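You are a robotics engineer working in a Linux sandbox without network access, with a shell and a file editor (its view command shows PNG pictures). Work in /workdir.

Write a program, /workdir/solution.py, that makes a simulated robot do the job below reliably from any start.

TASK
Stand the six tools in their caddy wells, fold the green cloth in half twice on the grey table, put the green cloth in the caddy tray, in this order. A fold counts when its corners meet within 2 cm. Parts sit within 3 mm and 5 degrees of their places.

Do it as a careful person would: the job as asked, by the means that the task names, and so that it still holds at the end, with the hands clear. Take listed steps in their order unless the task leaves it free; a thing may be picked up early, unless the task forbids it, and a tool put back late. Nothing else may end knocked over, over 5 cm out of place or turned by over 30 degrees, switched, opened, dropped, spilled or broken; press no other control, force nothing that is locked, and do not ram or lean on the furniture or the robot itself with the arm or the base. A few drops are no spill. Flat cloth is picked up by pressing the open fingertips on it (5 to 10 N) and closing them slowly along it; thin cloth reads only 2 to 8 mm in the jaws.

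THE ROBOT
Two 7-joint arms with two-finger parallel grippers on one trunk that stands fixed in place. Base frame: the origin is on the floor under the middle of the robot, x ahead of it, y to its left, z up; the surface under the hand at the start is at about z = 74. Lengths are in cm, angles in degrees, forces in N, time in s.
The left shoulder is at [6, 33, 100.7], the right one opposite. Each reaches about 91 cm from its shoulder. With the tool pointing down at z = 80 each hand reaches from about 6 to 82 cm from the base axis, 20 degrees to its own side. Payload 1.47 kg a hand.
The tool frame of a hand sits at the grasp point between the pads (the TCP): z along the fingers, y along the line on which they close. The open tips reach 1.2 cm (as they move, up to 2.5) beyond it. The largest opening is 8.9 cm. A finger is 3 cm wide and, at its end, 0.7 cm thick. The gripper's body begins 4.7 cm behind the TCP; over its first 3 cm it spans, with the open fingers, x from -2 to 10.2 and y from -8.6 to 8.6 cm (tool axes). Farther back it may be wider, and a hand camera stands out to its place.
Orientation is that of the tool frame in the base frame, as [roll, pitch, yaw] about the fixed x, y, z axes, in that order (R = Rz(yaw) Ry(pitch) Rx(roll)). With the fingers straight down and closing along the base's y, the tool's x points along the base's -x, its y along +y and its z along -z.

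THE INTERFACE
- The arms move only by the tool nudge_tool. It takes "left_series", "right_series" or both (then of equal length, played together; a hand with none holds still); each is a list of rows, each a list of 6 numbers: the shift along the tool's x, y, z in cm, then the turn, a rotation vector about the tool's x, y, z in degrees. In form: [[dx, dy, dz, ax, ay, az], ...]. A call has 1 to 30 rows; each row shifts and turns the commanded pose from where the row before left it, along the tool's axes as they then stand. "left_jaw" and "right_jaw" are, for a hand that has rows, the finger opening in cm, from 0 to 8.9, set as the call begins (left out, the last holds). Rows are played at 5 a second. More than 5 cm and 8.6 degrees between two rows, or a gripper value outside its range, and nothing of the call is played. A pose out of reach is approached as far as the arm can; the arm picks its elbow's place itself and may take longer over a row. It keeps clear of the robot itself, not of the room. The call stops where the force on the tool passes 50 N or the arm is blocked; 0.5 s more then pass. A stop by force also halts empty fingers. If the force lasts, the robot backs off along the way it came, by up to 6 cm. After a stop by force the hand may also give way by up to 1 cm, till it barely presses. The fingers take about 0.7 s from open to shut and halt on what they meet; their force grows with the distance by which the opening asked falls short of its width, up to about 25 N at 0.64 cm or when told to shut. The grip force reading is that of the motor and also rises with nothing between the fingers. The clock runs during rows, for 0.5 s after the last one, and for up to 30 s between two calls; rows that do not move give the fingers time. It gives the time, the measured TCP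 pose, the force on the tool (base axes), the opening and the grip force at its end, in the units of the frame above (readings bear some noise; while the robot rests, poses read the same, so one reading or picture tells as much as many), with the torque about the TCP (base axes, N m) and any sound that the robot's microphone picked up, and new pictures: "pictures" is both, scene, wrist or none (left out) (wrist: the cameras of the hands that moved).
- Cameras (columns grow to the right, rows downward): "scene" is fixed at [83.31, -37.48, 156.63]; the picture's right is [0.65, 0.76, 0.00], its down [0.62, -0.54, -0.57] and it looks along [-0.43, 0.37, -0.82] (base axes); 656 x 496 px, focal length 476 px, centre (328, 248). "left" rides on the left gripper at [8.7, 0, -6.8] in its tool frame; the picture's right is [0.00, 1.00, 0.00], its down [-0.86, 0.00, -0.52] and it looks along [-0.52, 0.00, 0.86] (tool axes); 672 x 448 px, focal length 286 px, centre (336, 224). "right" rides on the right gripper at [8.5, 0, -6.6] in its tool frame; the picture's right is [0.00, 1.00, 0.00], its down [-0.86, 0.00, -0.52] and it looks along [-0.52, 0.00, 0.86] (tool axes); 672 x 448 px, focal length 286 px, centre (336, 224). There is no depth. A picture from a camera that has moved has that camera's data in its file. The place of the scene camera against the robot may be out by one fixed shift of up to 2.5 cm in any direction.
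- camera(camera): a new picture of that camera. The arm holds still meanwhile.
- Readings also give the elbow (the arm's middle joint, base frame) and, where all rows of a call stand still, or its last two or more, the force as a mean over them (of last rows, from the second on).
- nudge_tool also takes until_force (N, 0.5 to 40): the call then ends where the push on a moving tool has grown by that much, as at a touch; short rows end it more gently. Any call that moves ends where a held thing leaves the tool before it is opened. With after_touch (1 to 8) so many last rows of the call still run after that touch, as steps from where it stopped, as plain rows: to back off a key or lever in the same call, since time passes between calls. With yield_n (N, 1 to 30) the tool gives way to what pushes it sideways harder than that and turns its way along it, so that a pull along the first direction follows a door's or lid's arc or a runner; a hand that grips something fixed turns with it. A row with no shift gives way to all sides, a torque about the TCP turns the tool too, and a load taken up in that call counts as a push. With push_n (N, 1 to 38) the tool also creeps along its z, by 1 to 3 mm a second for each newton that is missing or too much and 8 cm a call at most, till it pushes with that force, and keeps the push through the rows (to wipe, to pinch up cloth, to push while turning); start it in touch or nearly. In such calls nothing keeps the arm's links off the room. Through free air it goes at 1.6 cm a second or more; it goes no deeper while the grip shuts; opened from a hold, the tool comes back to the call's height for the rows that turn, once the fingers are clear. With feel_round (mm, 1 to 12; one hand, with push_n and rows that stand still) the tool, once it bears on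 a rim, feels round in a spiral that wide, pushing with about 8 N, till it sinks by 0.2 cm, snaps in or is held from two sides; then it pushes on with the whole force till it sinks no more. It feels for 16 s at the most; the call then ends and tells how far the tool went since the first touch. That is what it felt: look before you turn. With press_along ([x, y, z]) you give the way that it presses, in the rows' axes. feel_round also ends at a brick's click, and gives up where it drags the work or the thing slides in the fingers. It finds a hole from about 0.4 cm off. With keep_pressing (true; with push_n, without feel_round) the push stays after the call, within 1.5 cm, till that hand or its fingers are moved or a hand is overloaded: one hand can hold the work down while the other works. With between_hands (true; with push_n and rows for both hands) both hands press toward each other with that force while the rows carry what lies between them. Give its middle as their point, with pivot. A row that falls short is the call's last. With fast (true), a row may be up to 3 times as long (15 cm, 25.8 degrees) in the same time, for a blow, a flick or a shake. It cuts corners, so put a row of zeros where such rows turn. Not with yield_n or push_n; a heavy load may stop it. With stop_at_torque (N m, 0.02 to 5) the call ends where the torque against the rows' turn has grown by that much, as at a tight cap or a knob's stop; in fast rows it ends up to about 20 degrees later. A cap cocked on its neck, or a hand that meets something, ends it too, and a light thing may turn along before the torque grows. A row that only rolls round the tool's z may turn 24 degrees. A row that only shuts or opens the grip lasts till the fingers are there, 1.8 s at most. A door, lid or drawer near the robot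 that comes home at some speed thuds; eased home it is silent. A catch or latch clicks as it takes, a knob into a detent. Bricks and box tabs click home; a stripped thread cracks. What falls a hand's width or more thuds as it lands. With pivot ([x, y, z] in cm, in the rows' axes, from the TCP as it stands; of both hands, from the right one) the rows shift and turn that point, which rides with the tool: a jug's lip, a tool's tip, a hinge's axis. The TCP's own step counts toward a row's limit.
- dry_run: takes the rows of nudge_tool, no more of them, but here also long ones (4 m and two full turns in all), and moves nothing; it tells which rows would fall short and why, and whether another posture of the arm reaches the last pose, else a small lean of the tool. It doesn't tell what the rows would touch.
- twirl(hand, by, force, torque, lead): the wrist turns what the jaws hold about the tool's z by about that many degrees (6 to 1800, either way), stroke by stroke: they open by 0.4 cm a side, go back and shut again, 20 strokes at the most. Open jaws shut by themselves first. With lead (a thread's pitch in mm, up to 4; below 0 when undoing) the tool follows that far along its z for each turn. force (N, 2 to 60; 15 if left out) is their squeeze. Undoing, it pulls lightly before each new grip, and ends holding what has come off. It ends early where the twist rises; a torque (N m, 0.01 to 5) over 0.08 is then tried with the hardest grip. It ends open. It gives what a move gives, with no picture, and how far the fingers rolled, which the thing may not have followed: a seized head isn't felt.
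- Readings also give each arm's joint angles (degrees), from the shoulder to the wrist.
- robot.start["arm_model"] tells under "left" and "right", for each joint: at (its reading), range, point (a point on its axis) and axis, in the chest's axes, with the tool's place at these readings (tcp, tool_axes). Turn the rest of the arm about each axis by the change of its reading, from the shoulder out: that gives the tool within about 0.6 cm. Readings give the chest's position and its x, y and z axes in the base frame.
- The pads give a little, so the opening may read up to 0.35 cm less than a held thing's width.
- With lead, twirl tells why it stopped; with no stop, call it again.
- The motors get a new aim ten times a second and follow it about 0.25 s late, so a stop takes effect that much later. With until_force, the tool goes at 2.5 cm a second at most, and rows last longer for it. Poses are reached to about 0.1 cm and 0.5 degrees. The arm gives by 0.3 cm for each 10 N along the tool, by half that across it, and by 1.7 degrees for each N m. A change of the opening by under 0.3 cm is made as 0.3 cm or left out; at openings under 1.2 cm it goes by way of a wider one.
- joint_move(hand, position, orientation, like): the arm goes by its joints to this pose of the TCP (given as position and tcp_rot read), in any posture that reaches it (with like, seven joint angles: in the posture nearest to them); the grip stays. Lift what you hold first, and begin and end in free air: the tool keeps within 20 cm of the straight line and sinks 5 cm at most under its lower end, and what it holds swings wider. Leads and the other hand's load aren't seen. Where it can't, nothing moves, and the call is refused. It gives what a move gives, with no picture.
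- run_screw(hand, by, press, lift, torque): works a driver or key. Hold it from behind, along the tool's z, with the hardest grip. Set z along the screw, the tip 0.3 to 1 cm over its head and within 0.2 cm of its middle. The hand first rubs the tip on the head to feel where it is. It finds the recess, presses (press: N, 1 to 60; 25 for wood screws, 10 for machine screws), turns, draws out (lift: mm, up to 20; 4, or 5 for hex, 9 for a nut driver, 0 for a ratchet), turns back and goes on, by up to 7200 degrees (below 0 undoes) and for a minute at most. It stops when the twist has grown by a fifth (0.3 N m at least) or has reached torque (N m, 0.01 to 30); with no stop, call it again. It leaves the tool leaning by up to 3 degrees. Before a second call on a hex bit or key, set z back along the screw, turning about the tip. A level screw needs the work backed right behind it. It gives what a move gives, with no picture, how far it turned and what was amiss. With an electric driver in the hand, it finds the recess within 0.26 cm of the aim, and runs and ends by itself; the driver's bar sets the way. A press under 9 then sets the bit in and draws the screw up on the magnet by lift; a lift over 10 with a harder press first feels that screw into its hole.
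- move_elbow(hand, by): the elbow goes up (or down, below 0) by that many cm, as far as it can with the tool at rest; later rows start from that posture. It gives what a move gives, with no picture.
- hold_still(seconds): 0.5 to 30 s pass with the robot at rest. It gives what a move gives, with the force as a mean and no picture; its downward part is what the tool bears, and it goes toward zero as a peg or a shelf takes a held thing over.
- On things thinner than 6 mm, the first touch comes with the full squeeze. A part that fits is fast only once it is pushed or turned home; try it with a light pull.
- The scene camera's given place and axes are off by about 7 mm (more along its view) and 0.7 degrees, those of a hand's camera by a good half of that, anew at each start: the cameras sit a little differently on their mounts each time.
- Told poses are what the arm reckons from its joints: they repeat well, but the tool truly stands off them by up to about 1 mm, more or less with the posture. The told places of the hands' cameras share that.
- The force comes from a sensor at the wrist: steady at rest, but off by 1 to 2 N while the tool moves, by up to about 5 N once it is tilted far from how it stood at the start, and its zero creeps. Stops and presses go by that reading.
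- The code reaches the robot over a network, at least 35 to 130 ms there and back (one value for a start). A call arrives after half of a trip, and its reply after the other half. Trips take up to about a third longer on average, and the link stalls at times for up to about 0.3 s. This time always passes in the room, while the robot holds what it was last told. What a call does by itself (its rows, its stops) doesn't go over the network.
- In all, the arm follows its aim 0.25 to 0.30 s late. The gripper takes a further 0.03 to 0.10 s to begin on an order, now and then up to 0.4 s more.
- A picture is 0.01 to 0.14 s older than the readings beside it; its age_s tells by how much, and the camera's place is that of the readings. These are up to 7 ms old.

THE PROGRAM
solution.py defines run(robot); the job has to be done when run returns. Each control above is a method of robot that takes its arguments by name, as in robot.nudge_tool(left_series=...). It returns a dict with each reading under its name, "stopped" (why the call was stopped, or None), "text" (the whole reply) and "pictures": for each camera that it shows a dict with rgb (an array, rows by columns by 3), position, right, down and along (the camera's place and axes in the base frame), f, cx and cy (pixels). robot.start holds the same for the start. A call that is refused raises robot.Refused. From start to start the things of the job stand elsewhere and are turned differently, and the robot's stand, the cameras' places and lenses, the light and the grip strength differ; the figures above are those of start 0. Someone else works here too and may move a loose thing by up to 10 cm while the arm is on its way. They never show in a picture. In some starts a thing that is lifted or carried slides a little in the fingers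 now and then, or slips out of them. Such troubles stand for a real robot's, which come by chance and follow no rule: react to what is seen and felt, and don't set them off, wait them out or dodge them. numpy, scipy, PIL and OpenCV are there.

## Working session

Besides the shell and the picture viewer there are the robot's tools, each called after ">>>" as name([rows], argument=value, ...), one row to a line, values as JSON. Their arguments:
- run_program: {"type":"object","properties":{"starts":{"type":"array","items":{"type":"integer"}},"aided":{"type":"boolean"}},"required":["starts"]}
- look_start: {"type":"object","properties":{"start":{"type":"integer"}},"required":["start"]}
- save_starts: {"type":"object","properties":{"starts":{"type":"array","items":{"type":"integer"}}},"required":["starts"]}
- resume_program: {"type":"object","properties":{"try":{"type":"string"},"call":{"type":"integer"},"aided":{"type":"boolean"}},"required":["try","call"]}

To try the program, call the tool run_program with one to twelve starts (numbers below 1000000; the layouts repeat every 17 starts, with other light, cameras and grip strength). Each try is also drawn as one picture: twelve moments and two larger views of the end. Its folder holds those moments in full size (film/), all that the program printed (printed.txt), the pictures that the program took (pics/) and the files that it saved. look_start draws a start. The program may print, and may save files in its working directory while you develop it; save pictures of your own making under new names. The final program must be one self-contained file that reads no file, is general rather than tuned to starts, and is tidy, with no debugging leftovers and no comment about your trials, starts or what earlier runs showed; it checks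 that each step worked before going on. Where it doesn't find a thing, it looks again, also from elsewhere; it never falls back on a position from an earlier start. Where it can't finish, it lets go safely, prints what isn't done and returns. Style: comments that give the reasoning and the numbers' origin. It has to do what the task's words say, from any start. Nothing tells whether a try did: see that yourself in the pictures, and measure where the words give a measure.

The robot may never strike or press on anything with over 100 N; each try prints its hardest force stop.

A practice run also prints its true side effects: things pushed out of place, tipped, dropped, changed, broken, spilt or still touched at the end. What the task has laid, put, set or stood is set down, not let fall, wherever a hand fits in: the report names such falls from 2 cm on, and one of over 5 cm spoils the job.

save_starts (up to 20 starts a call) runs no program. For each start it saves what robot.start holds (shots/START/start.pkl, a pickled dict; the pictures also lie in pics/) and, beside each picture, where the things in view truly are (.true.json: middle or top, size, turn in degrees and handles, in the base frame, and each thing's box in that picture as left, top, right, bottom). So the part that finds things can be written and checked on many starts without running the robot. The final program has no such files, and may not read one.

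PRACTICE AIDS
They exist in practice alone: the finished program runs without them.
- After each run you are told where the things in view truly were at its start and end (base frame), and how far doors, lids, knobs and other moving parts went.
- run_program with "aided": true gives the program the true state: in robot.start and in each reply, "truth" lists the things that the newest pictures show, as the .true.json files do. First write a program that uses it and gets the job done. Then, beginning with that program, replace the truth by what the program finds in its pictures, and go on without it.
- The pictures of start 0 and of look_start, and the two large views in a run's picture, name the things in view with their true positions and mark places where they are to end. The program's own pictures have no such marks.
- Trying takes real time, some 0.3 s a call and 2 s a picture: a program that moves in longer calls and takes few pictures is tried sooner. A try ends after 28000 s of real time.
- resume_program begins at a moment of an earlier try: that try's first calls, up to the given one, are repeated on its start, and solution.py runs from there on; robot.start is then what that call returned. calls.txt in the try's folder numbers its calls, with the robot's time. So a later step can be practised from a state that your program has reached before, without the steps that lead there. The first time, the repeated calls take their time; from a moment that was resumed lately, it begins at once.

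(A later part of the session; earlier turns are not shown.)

```bash
cd /workdir && ls && wc -l src/*.py solution.py && cat dev/m_all.py && cat src/cloth_do.py
```

```text
dev
pics
runs
shots
solution.py
src
src_014
src_025
start0
viz
   157 src/caddy.py
   559 src/cloth_do.py
   152 src/cloth_see.py
   224 src/motion.py
   225 src/tool_do.py
   179 src/tool_see.py
   111 src/view.py
   104 src/work.py
  1805 solution.py
  3516 total

STEPS = 11
BIAS = 0.15; FOLD1 = (4.5, 8)
def run(robot):
    place = Workplace(Logged(robot))
    place.find_caddy()
    for hand in ("right", "left"):
        place.calibrate(hand)
    ToolWork(place).run()
    log('TOOLS DONE')
    try:
        ClothWork(place).run()
        print('DONE')
    except (Setback, GiveUp) as e:
        print('END', e)


# ---------------------------------------------------------------------------
# Handling the cloth
# ---------------------------------------------------------------------------

AHEAD = np.array([1.0, 0.0])
RIGHT = np.array([0.0, -1.0])
LAY_YAWS = {"left": (0, 180), "right": (-330, -160)}  # the cameras keep off the caddy
STAND_BY = pose((34, 14), 102, 90)


class ClothHands:
    """Pinching, carrying and letting go, in the free part of the table to the right of the caddy."""

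    def __init__(self, place):
        self.place, self.arms = place, place.arms
        self.held = {}  # for each hand that holds the cloth, the opening from which it pinched
        self.measure_room()
        self.where = np.array([45.0, self.line - 18])  # where to look for the cloth
        self.laid_at = None                            # the x of the side that was held last

    def measure_room(self):
        """The cloth is laid ahead of x = start and to the right of y = line.

        The left hand has to pass the caddy 3 cm inside that line, leaning over it where its arm is too short.
        """
        place = self.place
        corners = place.caddy.corners()
        rim = np.vstack([np.linspace(a, b, 20) for a, b in zip(corners, np.roll(corners, 1, axis=0))])
        self.balls = np.vstack([np.c_[on_level(rim, RIM - 0.5), np.full(len(rim), 0.5)]]
                               + [tool.balls() for tool in place.tools if tool.foot is not None])
        self.start = max(place.table.near + 4, 25)
        self.line = min(corners[:, 1].min() - 2.8, -11)
        while min(hand_clearance(in_reach("left", pose((x, self.line - 3), TABLE + 1, yaw)), 3, self.balls)
                  for x in self.start + np.arange(0, 36, 2) for yaw in (0, 90, 180)) < 1.2:
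            self.line -= 0.5
        log('work area', self.start, self.line)  # DEV

    def look(self, folds=0):
        """The cloth's outline from straight above, by the right hand's camera; whole, if that can be had."""
        place, z = self.place, (112.0, 104.0, 98.0)[folds]
        elsewhere = [(45, self.line - 22), place.caddy.middle, (62, self.line - 22), (42, self.line - 45)]
        for attempt in range(6):
            outside = place.caddy.outside(self.where)
            if outside < 6 or self.where[1] > -12:
                place.park("left")
            elif self.arms.pose("left")[1] < STAND_BY[1] - 3:
                place.go(left=place.way_to("left", STAND_BY))
            view = place.look("right", aimed(on_level(self.where, TABLE), z, -180, tilt=18, off=17))
            outline = Outline(view, (TABLE if outside > 0 else FLOOR) + 0.12 * 2 ** folds)
            if outline.area > 40:
                self.where = outline.middle
                if outline.whole or attempt >= 2:
                    return outline
                z = min(z + 6, 118)
            elif elsewhere:
                self.where, z = np.array(elsewhere.pop(0)), 114
        raise GiveUp("I can't find the cloth")

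    def was_held(self, point):
        return self.laid_at is not None and abs(point[0] - self.laid_at) < 6

    def pinch_pose(self, hand, point, closing, opening, partner=None, level=TABLE, shift=(0, 0)):
        """The best pose for a pinch at the point that closes along the heading: its merit, and the pose.

        Out of easy reach the hand leans, but only about the closing line, so that both fingers
        bear on the cloth; they do so with their inner corners then. `partner` is the other
        hand's point, and `shift` how far this one is to slide.
        """
        side = towards(closing + 90)
        side *= np.sign(side @ (point - SHOULDER[hand][:2]))
        options = []
        for turn in (90, -90):
            yaw, room = free_yaw(hand, point, closing + turn)
            for lean in range(0, 30, 2):
                p = pose(point + 1.3 * min(lean / 6, 1) * side, level, yaw, lean * side)
                if reach_left_over(hand, p) > 1:
                    break
            way = np.linspace(p, p + pose(shift, 0, 0), 1 + int(np.linalg.norm(shift)))
            clearance = min(hand_clearance(q, opening, self.balls) for q in way)
            merit = -0.08 * lean - 0.15 * max(35 - room, 0) - 10 * max(0.8 - clearance, 0)
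            merit -= 5 * max(1 - reach_left_over(hand, p), 0) + 5 * max(1 - self.place.table.inside(point), 0)
            merit -= 2 * max(18.5 - dist(point - 8.6 * towards(yaw), SHOULDER[OTHER[hand]][:2]), 0)  # the camera's room
            if partner is not None:
                # Neither the camera nor the forearm may come near the other hand.
                merit -= 0.4 * max(19 - dist(point - 8 * towards(yaw), partner), 0)
                arm = np.linspace(SHOULDER[hand][:2], point, 20)
                merit -= 0.7 * max(15 - np.linalg.norm(arm - partner, axis=1).min(), 0)
                yaw += wrap(-90 - heading(SIDE[hand] * (partner - point)))
            # To come side by side with the other, the hand shouldn't have to twist the cloth.
            options.append((merit - 0.01 * abs(yaw - np.clip(yaw, *LAY_YAWS[hand])), p))
        return max(options, key=lambda option: option[0])

    def touch_down(self, poses, before, opening):
        """Set the open fingers on the cloth at the poses (by hand), if it still lies as the outline `before` shows."""
        place = self.place
        between, ways = np.mean([p[:2] for p in poses.values()], axis=0), {}
        for hand, p in poses.items():
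            # Two hands do their turning 7 cm farther out, where their cameras can't meet.
            out = pose(p[:2] + 7 * unit(p[:2] - between), CLEAR, p[3], p[4:])
            way = place.way_to(hand, out)
            ways[hand] = [in_reach(hand, q, 1) for q in (way[0], way[-1], at_height(p, CLEAR), at_height(p, TABLE + 11))]
        place.go(**ways, jaw=opening, rest=1, look=True)
        for hand, p in poses.items():
            log('  same', hand, before.agreement(Outline(place.view(hand), before.z), p[:2]))  # DEV
            if before.agreement(Outline(place.view(hand), before.z), p[:2]) < 0.75:
                raise Setback("the cloth isn't where it was")
        DEV_pinch(self, poses)  # DEV
        self.sink(poses, opening)

    def sink(self, poses, opening):
        arms = self.arms
        over = {hand: at_height(p, p[2] + 2.5) for hand, p in poses.items()}
        arms.move(**over, jaw=opening, step=1.5, until_force=4)
        if any(dist(arms.pose(hand)[:2], p[:2]) > 0.6 or arms.pose(hand)[2] > p[2] + 3.5 for hand, p in over.items()):
            raise Setback("a hand doesn't get to the cloth")
        arms.move(**{hand: at_height(p, p[2] - 0.5) for hand, p in poses.items()}, step=0.45, until_force=3)

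    def slide(self, shifts, push):
        """Move the hands over the table while they press on it."""
        self.arms.move(**{hand: self.arms.pose(hand) + pose(shift, 0, 0) for hand, shift in shifts.items()},
                       step=0.6, push_n=push)

    def pinch(self, poses, before, tries, slack=None, slowly=False):
        """Pinch the cloth up, with each (opening, push) of the tries in turn till the fingers hold it.

        Empty fingers shut to under 0.15 cm; cloth keeps them 0.2 or more apart.
        With `slack`, each hand first slides that far.
        """
        arms = self.arms
        self.touch_down(poses, before, tries[0][0])
        for attempt, (opening, push) in enumerate(tries):
            if attempt:
                self.sink(poses, opening)
            arms.stay(poses, 2, push_n=push)
            if slack:
                self.slide({hand: slack[hand] for hand in poses}, push)
            for jaw in (*np.arange(opening - 0.5, 1.4, -0.5 if slowly else -OPEN)[not slowly:], 0):
                arms.stay(poses, 1, jaw=jaw, push_n=push)
            log('  GRIP', opening, push, *[arms.gap(hand) for hand in poses])  # DEV
            missed = {hand: p for hand, p in poses.items() if arms.gap(hand) < 0.18}
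            self.held.update({hand: opening for hand in poses if hand not in missed})
            if missed:
                # Opened on the cloth, the fingers spread out again what they've gathered.
                arms.stay(missed, 1, jaw=opening, push_n=push)
            arms.move(**{hand: at_height(arms.pose(hand), p[2] + 1.5) for hand, p in poses.items()}, step=1)
            poses = missed
            if not missed:
                return
        if self.held:
            self.press_open(6)
        self.rise(missed)
        raise Setback("the fingers missed the cloth")

    def carry(self, **move):
        """A move with the cloth in the fingers."""
        self.place.go(**move)
        self.check_grip()

    def check_grip(self):
        if any(self.arms.gap(hand) < 0.09 for hand in self.held):
            raise Setback("the cloth slipped out")

    def rise(self, hands):
        self.arms.move(**{hand: in_reach(hand, self.arms.pose(hand) + pose((0, 0), 4, 0), 1) for hand in hands}, step=1.5)

    def release(self, way=np.zeros(2), opening=3.0):
        """Open, draw the fingers off the cloth along `way`, and rise."""
        hands, self.held = list(self.held), {}
        if hands:
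            self.arms.stay(hands, jaw=opening)
            self.arms.move(**{hand: in_reach(hand, self.arms.pose(hand) + pose(way, 0.2, 0), 1) for hand in hands}, step=1.5)
            self.rise(hands)

    def press_open(self, push, strokes=None):
        """Let go by undoing the pinch: the fingers open while they bear on the cloth, and may stroke it flat."""
        arms, held = self.arms, self.held
        arms.move(**{hand: at_height(arms.pose(hand), TABLE - 0.5) for hand in held}, step=0.45, until_force=1.5)
        arms.stay(held, 1, push_n=push)
        arms.stay(held, 1, jaw=max(held.values()), push_n=push)
        self.held = {}
        if strokes:
            self.slide(strokes, 2)
        self.rise(held)

    def put_down(self):
        """After a setback: set down what is still held, so that it doesn't fall, and let go."""
        arms, ways = self.arms, {}
        for hand in self.held:
            p = arms.pose(hand)
            if p[2] > TABLE + 4 and arms.gap(hand) > 0.09:
                xy = np.array([self.start + 6, self.line - 5 - 15 * (hand == "right" and len(ways))])
                high = TABLE + 44 if self.place.caddy.outside(p[:2]) < 4 else p[2]
                # It sinks with a drag toward the robot, so that it isn't crumpled.
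                ways[hand] = [in_reach(hand, pose(*way, p[3]))
                              for way in ((p, high), (xy + 20 * AHEAD + 3 * RIGHT, high), (xy, TABLE + 2))]
                self.where, self.laid_at = xy + 10 * AHEAD, None
        if len(ways) == 1:
            empty = OTHER[next(iter(ways))]
            arms.move(**{empty: self.place.way_to(empty, PARKED[empty])})
        if ways:
            arms.move(**ways, step=3)
        self.release()

    def lift_side_by_side(self, x, y, z, spare):
        """Bring the left hand up to x, y, z and the right one beside it, `spare` closer; returns their yaws."""
        left, right = self.arms.pose("left"), self.arms.pose("right")
        apart, turn = dist(left[:2], right[:2]), wrap(-90 - heading(right[:2] - left[:2]))
        yaws = {hand: np.clip(p[3] + turn, *LAY_YAWS[hand]) for hand, p in zip(HANDS, (left, right))}
        ways = {"left": [], "right": []}
        for share, rise in ((0, 0.3), (0.25, 0.7), (0.5, 1), (0.75, 1), (1, 1)):
            xy = left[:2] + share * ((x, y) - left[:2])
            # The robot keeps its hands 19.5 cm apart.
            reach = max(apart - spare, min(apart, 20)) * towards(-90 - (1 - share) * turn)
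            for hand, p, point in zip(HANDS, (left, right), (xy, xy + reach)):
                there = pose(point, p[2] + rise * (z - p[2]), p[3] + share * (yaws[hand] - p[3]))
                ways[hand].append(in_reach(hand, there))
        self.carry(**ways, step=3, rest=1)
        return yaws

    def lay(self, ends, yaws, way, path, step):
        """Carry the cloth along a path of (distance from the hands' ends along `way`, height, lean)."""
        ways = {hand: [in_reach(hand, pose(xy + on * way, z, yaws[hand], -lean * way)) for on, z, lean in path]
                for hand, xy in ends.items()}
        self.carry(**{hand: poses[0] for hand, poses in ways.items()}, step=3, rest=2)
        DEV_hang(self, path[0][1] < TABLE + 20)  # DEV
        self.carry(**{hand: poses[1:] for hand, poses in ways.items()}, step=step)

    def shift_into_reach(self, outline, point):
        """The least shift of the cloth, on the free table, that lets the left hand work upright at the point."""
        shifts = np.array(list(itertools.product(np.arange(-30, 31, 1.5), repeat=2)))
        edge, there = outline.points[::10] + shifts[:, None], point + shifts
        swept = np.min([self.place.caddy.outside(edge - share * shifts[:, None]).min(axis=1) for share in (0, 0.3, 0.6)], axis=0)
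        trouble = np.maximum([np.linalg.norm(there - SHOULDER["left"][:2], axis=1) - 70,
                              5 - self.place.caddy.outside(there),
                              30 * (min(2, self.place.caddy.outside(outline.points).min()) - swept),
                              3 * (2 - self.place.table.inside(edge).min(axis=1)),
                              3 * (edge[..., 0].max(axis=1) - self.start - 42)], 0)
        return shifts[np.argmin(np.linalg.norm(shifts, axis=1) + 4 * trouble.sum(axis=0))]

    def drag(self, outline, shift):
        """Slide the cloth over the table under two fingers, which press near the edge that leads."""
        way, options = unit(shift), []
        for on, aside in itertools.product(np.arange(-4, 24, 1.5), (0, -3, 3)):
            point = outline.centre + on * way + aside * across(way)
            if outline.covers(point + 2.8 * towards(np.arange(0, 360, 45)).T).all():
                options.append((on - abs(aside), point))
        for _, point in sorted(options, key=lambda option: -option[0]):
            merit, p = self.pinch_pose("right", point, heading(way) + 90, 3, shift=shift)
            if merit > -3:
                log('  DRAG', shift)  # DEV
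                self.touch_down({"right": p}, outline, 3)
                self.arms.stay(["right"], 2, push_n=5)
                self.slide({"right": shift}, 5)
                self.rise(["right"])
                self.where, self.laid_at = outline.middle + shift, self.laid_at and self.laid_at + shift[0]
< truncated lines 294-343 >
        return max(options, key=lambda option: option[0])

    def side_pose(self, hand, tip, other, shift):
        """A pinch that closes along the edge, so that it doesn't turn the edge in, and spares the corner.

        The two are 23 cm apart; a sharp tip is made of two layers and gets the wider berth.
        """
        onward = SIDE[hand] * self.along
        inset = (self.apart - 23) * np.clip(0.5 + (other.angle - tip.angle) / 250, 0.35, 0.65)
        on_edge = self.edge[np.abs((self.edge - tip.point) @ onward - inset) < 1.5].mean(axis=0) + shift
        for depth in (0.8, 1.8):
            merit, p = self.hands.pinch_pose(hand, on_edge + depth * self.inward, heading(onward), 3.2, on_edge + 23 * onward)
            if np.linalg.norm(p[4:]) < 3 or p[4:] @ self.inward > 0:
                break
        return merit, p


class Spreading:
    def __init__(self, hands):
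        self.hands, self.arms = hands, hands.arms
        self.chance = np.random.default_rng(0)
        self.widest, self.luck, self.drags = 0.0, 0.0, 0

    def step(self, outline):
        """Lay the cloth out once more, or first bring it to where both hands can."""
        # Lays that open it no further may keep the same fold in it, so then the choice is varied.
        self.luck = 0.0 if outline.area > self.widest + 30 else min(self.luck + 0.25, 1.5)
        self.widest = max(self.widest, outline.area)
        hold, poses, shift = self.choose(outline)
        self.drags = self.drags + 1 if shift is not None else 0
        if shift is not None and self.hands.drag(outline, shift):
            return
        if shift is not None or hold is None:
            self.fetch(outline)
        else:
            self.lay_out(outline, hold, poses)

    def choose(self, outline):
        """The hold that promises most, its poses, and the shift that the cloth needs first, if any."""
        hands, options = self.hands, []
        on_caddy = hands.place.caddy.outside(outline.points).min() < -3
        for a, b in itertools.permutations([] if on_caddy else outline.corners, 2):
            if dist(a.point, b.point) > 19 and abs(wrap(heading(b.point - a.point) + 100)) < 100:
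                hold = Hold(hands, outline, a, b)
                worth = hold.worth + self.luck * self.chance.normal()
                least, ease, poses = hold.plan()
                if least > -4:
                    options.append((worth + ease, hold, poses, None))
                if ease < -2 and self.drags < 2:
                    shift = hands.shift_into_reach(outline, poses["left"][:2])
                    least, ease, poses = hold.plan(shift)
                    if least > -4 and np.linalg.norm(shift) > 2:
                        options.append((worth + ease - 1.5 - 0.05 * np.linalg.norm(shift), hold, poses, shift))
        for o in sorted(options, key=lambda o: -o[0])[:3]: log('  hold', '%.1f' % o[0], o[1].tips['left'].point, o[1].tips['right'].point, o[1].by_side, '%.1f' % o[1].worth, o[3])  # DEV
        return max(options, key=lambda option: option[0], default=(0, None, None, None))[1:]

    def lay_out(self, outline, hold, poses):
        """Hang the cloth taut between the hands and lay it away from the robot or toward it."""
        hands, arms = self.hands, self.arms
        if hold.by_side:
            # The inner fingers would pull the edge taut between them and slip, so it's given slack.
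            hands.pinch(poses, outline, ((3.2, 6), (4.2, 8)), slack={hand: 1.2 * SIDE[hand] * hold.along for hand in HANDS})
        else:
            hands.pinch(poses, outline, ON_A_HEAP)
        overhang = 5.2 if hold.by_side else 3.0
        # Held by a side it's laid the same way up, else that side would stay turned over.
        way = -1 if hold.by_side and hold.inward @ across(hold.along) > 0 else 1
        y = hands.line - overhang
        yaws = hands.lift_side_by_side(hands.start + (4 if way > 0 else 22), y, TABLE + 35, 0.5 if hold.by_side else 2)
        wide = arms.pose("right")
        wide[1] = y - 44
        arms.move(right=wide, step=0.35, until_force=1.5)
        hands.check_grip()
        apart = dist(arms.pose("left")[:3], arms.pose("right")[:3]) - 0.6
        # Held along a side it hangs 30 cm deep, held across (38 cm apart) 22 cm. Then it
        # will lie as a triangle, and the left hand has to get at its corner again.
        hang = np.interp(apart, (31, 38), (29.5, 23))
        way = -1 if apart > 28.5 else way
        log('STRETCH', apart, arms.gap('left'), arms.gap('right'), way, 'side' if hold.by_side else 'tips')  # DEV
        x = hands.start + (hang + 4) * (way > 0)
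        path = [(-hang - 4, hang + 2), (-hang - 1, hang - 1), (-hang / 2, hang / 2 - 0.5), (0, 3.3)]
        ends = {"left": np.array([x, y]), "right": np.array([x, y - apart])}
        hands.lay(ends, yaws, way * AHEAD, [(on, TABLE + z, 0) for on, z in path], step=2.5)
        # Each corner sticks down out of its pinch. It's set down with a move toward the other hand, so that it's laid outward.
        landing = ((1.5, {"left": 0.8, "right": 3.3}), (0, {"left": 0.6, "right": 0.6}))
        hands.carry(**{hand: [in_reach(hand, pose(ends[hand] + sway * RIGHT, TABLE + z[hand], yaws[hand])) for sway, z in landing]
                       for hand in HANDS}, step=1)
        hands.press_open(3, {hand: 1.5 * way * AHEAD - SIDE[hand] * (overhang - 2.7) * RIGHT for hand in HANDS})
        hands.where, hands.laid_at = np.array([x - way * hang / 2, y - apart / 2]), x

    def fetch(self, outline):
        """With the right hand alone, lift the cloth by a tip and draw it out toward the left hand."""
        hands, caddy, options = self.hands, self.hands.place.caddy, []
        spots = [(tip.point + 3 * tip.inward, tip.inward, min(tip.doubt, 3)) for tip in outline.corners]
        spots += [(edge + 3 * unit(outline.centre - edge), outline.centre - edge, 6) for edge in outline.points[::20]]
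        for point, inward, doubt in spots:
            level = caddy.level(point)
            if outline.covers(point) and all(caddy.level(point + 3 * way) == level for way in towards(np.arange(0, 360, 45)).T):
                for turn in (90, 50, 130):
                    merit, p = hands.pinch_pose("right", point, heading(inward) + turn, 4.2, level=level)
                    if merit > -4:
                        options.append((merit - doubt + 0.5 * self.chance.normal(), p))
        if not options:
            raise GiveUp("I can't get at the cloth")
        p = max(options, key=lambda option: option[0])[1]
        log('  FETCH')  # DEV
        hands.place.park("left")
        hands.pinch({"right": p}, outline, ON_A_HEAP)
        # By a corner it hangs 42 cm deep.
        hands.carry(right=in_reach("right", at_height(p, TABLE + 45)), step=3)
        end = np.array([hands.start + 7, hands.line - 4])
        hands.lay({"right": end}, {"right": np.clip(p[3], -300, -240)}, -RIGHT,
                  [(-40, TABLE + 45, 0), (-40, TABLE + 39, 0), (-20, TABLE + 17, 0), (-2, TABLE + 2, 0), (0, TABLE + 1, 0)], step=3)
        hands.press_open(3)
        hands.where, hands.laid_at, self.widest = end + 18 * RIGHT, None, 0.0


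# ---------------------------------------------------------------------------
# Folding the cloth and putting it in the tray
#
# Lifted by its middle line, the cloth's halves hang together; laid down with a
# drag, their corners trail together.
# ---------------------------------------------------------------------------

STEPS = 40


class ClothWork:
    def __init__(self, place):
        self.place, self.arms = place, place.arms
        self.hands = ClothHands(place)
        self.spreading = Spreading(self.hands)
        self.folds, self.fold_way = 0, RIGHT  # the folds made so far, and the way that the last one faces
        self.allowed = 0.9                    # the flaw (cm) with which the cloth counts as lying open

    def middle_line(self, outline):
        """The middles of the left and right sides, if the cloth lies open."""
        if outline.area < 0.92 * CLOTH ** 2:
            return None
        box = outline.box(RIGHT)
        log('  square', np.array([heading(box.way), box.length, box.width, box.misfit]), *DEV_square(self, box.middle, box.way))  # DEV
        if max(abs(box.length - CLOTH), abs(box.width - CLOTH)) > 1.5 or box.misfit > 2.5:
            return None
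        # A corner that is turned over is blunt, or it shortens a side, as a ripple does.
        corners, blunt = map(np.array, zip(*(box.corner(*ends) for ends in ((-1, -1), (-1, 1), (1, 1), (1, -1)))))
        sides = np.linalg.norm(corners - np.roll(corners, -1, axis=0), axis=1)
        log('   flaw', sides, blunt, self.allowed)  # DEV
        if max(CLOTH - sides.min(), 1.3 * blunt.max()) > self.allowed:
            self.allowed += 0.2
            return None
        ends = []
        for side, (near, far) in ((-1, corners[:2, 1]), (1, corners[:1:-1, 1])):
            # Ripples lie where it was held, so the middle is reckoned from the end that trailed.
            held = sum(end * self.hands.was_held(box.to_base((0, end * box.width / 2))) for end in (-1, 1))
            along = (near + far) / 2 + 0.3 + 0.45 * held * max(CLOTH - (far - near), 0)
            ends.append(box.to_base((box.edge(0, side, along, 2.5), along)))
        return ends

    def lay_fold(self, ends, yaws, way):
        """Lay the hanging halves along `way`, so that the hands end at `ends`, and let go.

        They hang 14 cm. An 8 cm drag on their edges turns both backward, and the lean tips the fold over forward.
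        """
        path = ((-26, 17.5, 0), (-25, 14.2, 0), (-17, 12.3, 0), (-13.5, 11, 0), (-2, 1.8, 20), (0, 0.8, 20))
        self.hands.lay(ends, yaws, way, [(on, TABLE + z, lean) for on, z, lean in path], step=2)
        self.hands.release(2.5 * way, opening=1.5)
        self.hands.where, self.hands.laid_at = np.mean(list(ends.values()), axis=0) - 7 * way, None
        self.folds, self.fold_way = self.folds + 1, way

    def fold_once(self, outline, ends):
        """Both hands lift the middle line by its ends."""
        hands, line = self.hands, unit(ends[1] - ends[0])
        merits, poses = zip(*(hands.pinch_pose(hand, end + 1.3 * SIDE[hand] * line, heading(line) + 90, 4.5, other)
                              for hand, end, other in zip(HANDS, ends, ends[::-1])))
        log('  fold merits', merits)  # DEV
        if min(merits) < -2.5:
            shift = hands.shift_into_reach(outline, ends[0])
            if np.linalg.norm(shift) < 1 or not hands.drag(outline, shift):
                self.spreading.step(outline)
            return
        self.allowed += 1  # a pinch that misses leaves a harmless ripple
        hands.pinch(dict(zip(HANDS, poses)), outline, [FOLD1], slowly=True)
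        self.allowed -= 1
        apart = dist(self.arms.pose("left")[:2], self.arms.pose("right")[:2]) - 0.2
        x, y = hands.start + 6, hands.line - 3
        yaws = hands.lift_side_by_side(x + 26, y, TABLE + 17.5, spare=0.2)
        self.lay_fold({"left": np.array([x, y]), "right": np.array([x, y - apart])}, yaws, -AHEAD)
        hands.laid_at = x

    def fold_again(self, outline, box):
        """The doubled cloth is stiff enough to hang square from one pinch in its middle."""
        way = across(box.way) * np.sign(across(box.way) @ RIGHT)
        p = self.hands.pinch_pose("right", box.middle + BIAS * way, heading(way), 6)[1]
        self.hands.pinch({"right": p}, outline, [(4.5, 10)], slowly=True)
        self.hands.carry(right=at_height(p, TABLE + 17.5), step=2)
        self.lay_fold({"right": box.middle + 15 * way}, {"right": p[3]}, way)

    def put_in_tray(self, outline, box):
        """Lift the folded cloth by its last fold, which holds all four layers, and lay it in the tray."""
        place, hands, caddy = self.place, self.hands, self.place.caddy
        tray = caddy.to_base(TRAY_MIDDLE)
        # One finger stands 5 cm in from the fold and the other on the table beside it.
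        point = box.to_base((box.edge(0, 1, 0, 3) - 2.3, 0))
        # It hangs 13 cm deep and is drawn in over a wall, which turns its lower edge back as the table would.
        path = ((-12.5, 17.5), (-12.5, 14.2), (-6, 12), (3, 3.8), (5.6, 2.8), (5, 1.3))
        options = []
        for drawn, turn in itertools.product(caddy.yaw + np.array([0, 90, 180]), (90, -90)):
            grip_yaw, grip_room = free_yaw("right", point, heading(box.way) + turn)
            yaw, room = free_yaw("right", tray, drawn + turn)
            poses = [in_reach("right", pose(tray + on * towards(drawn), FLOOR + z, yaw), 1.5) for on, z in path]
            clearance = min(hand_clearance(p, 6, hands.balls) for p in poses + [at_height(poses[-1], FLOOR)])
            merit = 3 * min(clearance, 0.6) + 0.1 * (min(room, 35) + min(grip_room, 35)) - 0.003 * abs(yaw - grip_yaw)
            options.append((merit - 0.2 * np.linalg.norm(poses[-1][4:]), pose(point, TABLE, grip_yaw), poses, towards(drawn)))
        log('  tray merits', np.array([o[0] for o in options]))  # DEV
        _, grip, poses, way = max(options, key=lambda option: option[0])
        place.park("left")
        hands.pinch({"right": grip}, outline, ((6, 6), (6.5, 8)))
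        high = CLEAR + 14
        hands.carry(right=[at_height(grip, TABLE + 3), pose(point - 8 * box.way, TABLE + 18, grip[3])], step=2)
        hands.carry(right=[at_height(self.arms.pose("right"), high), in_reach("right", at_height(poses[0], high)), poses[0]],
                    step=2.5, turn=5, rest=2, look=True)
        log('** hang', DEV_meet(self))  # DEV
        hands.carry(right=poses[1:], step=1.5)
        hands.press_open(6)
        hands.where, self.fold_way = tray, way

    def well_folded(self, box):
        """Corners that don't meet make the outline longer than half the cloth, or less square."""
        return box.length < 17 and abs(box.width - (31.7, 16)[self.folds - 1]) < 1 and box.misfit < 1.6

    def run(self):
        for _ in range(STEPS):
            try:
                outline = self.hands.look(self.folds)
                box = outline.box(self.fold_way)
                DEV_state(self, outline, box)  # DEV
                if self.folds and not self.well_folded(box):
                    self.folds = 0
                elif self.folds == 2 and self.place.caddy.outside(box.middle) < 0:
                    return
                elif self.folds == 2:
                    self.put_in_tray(outline, box)
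                elif self.folds == 1:
                    self.fold_again(outline, box)
                elif (ends := self.middle_line(outline)) is not None:
                    self.fold_once(outline, ends)
                else:
                    self.spreading.step(outline)
            except Setback as setback:
                log('SETBACK', setback)  # DEV
                self.hands.put_down()
        raise GiveUp("the cloth won't lie as it should")
```

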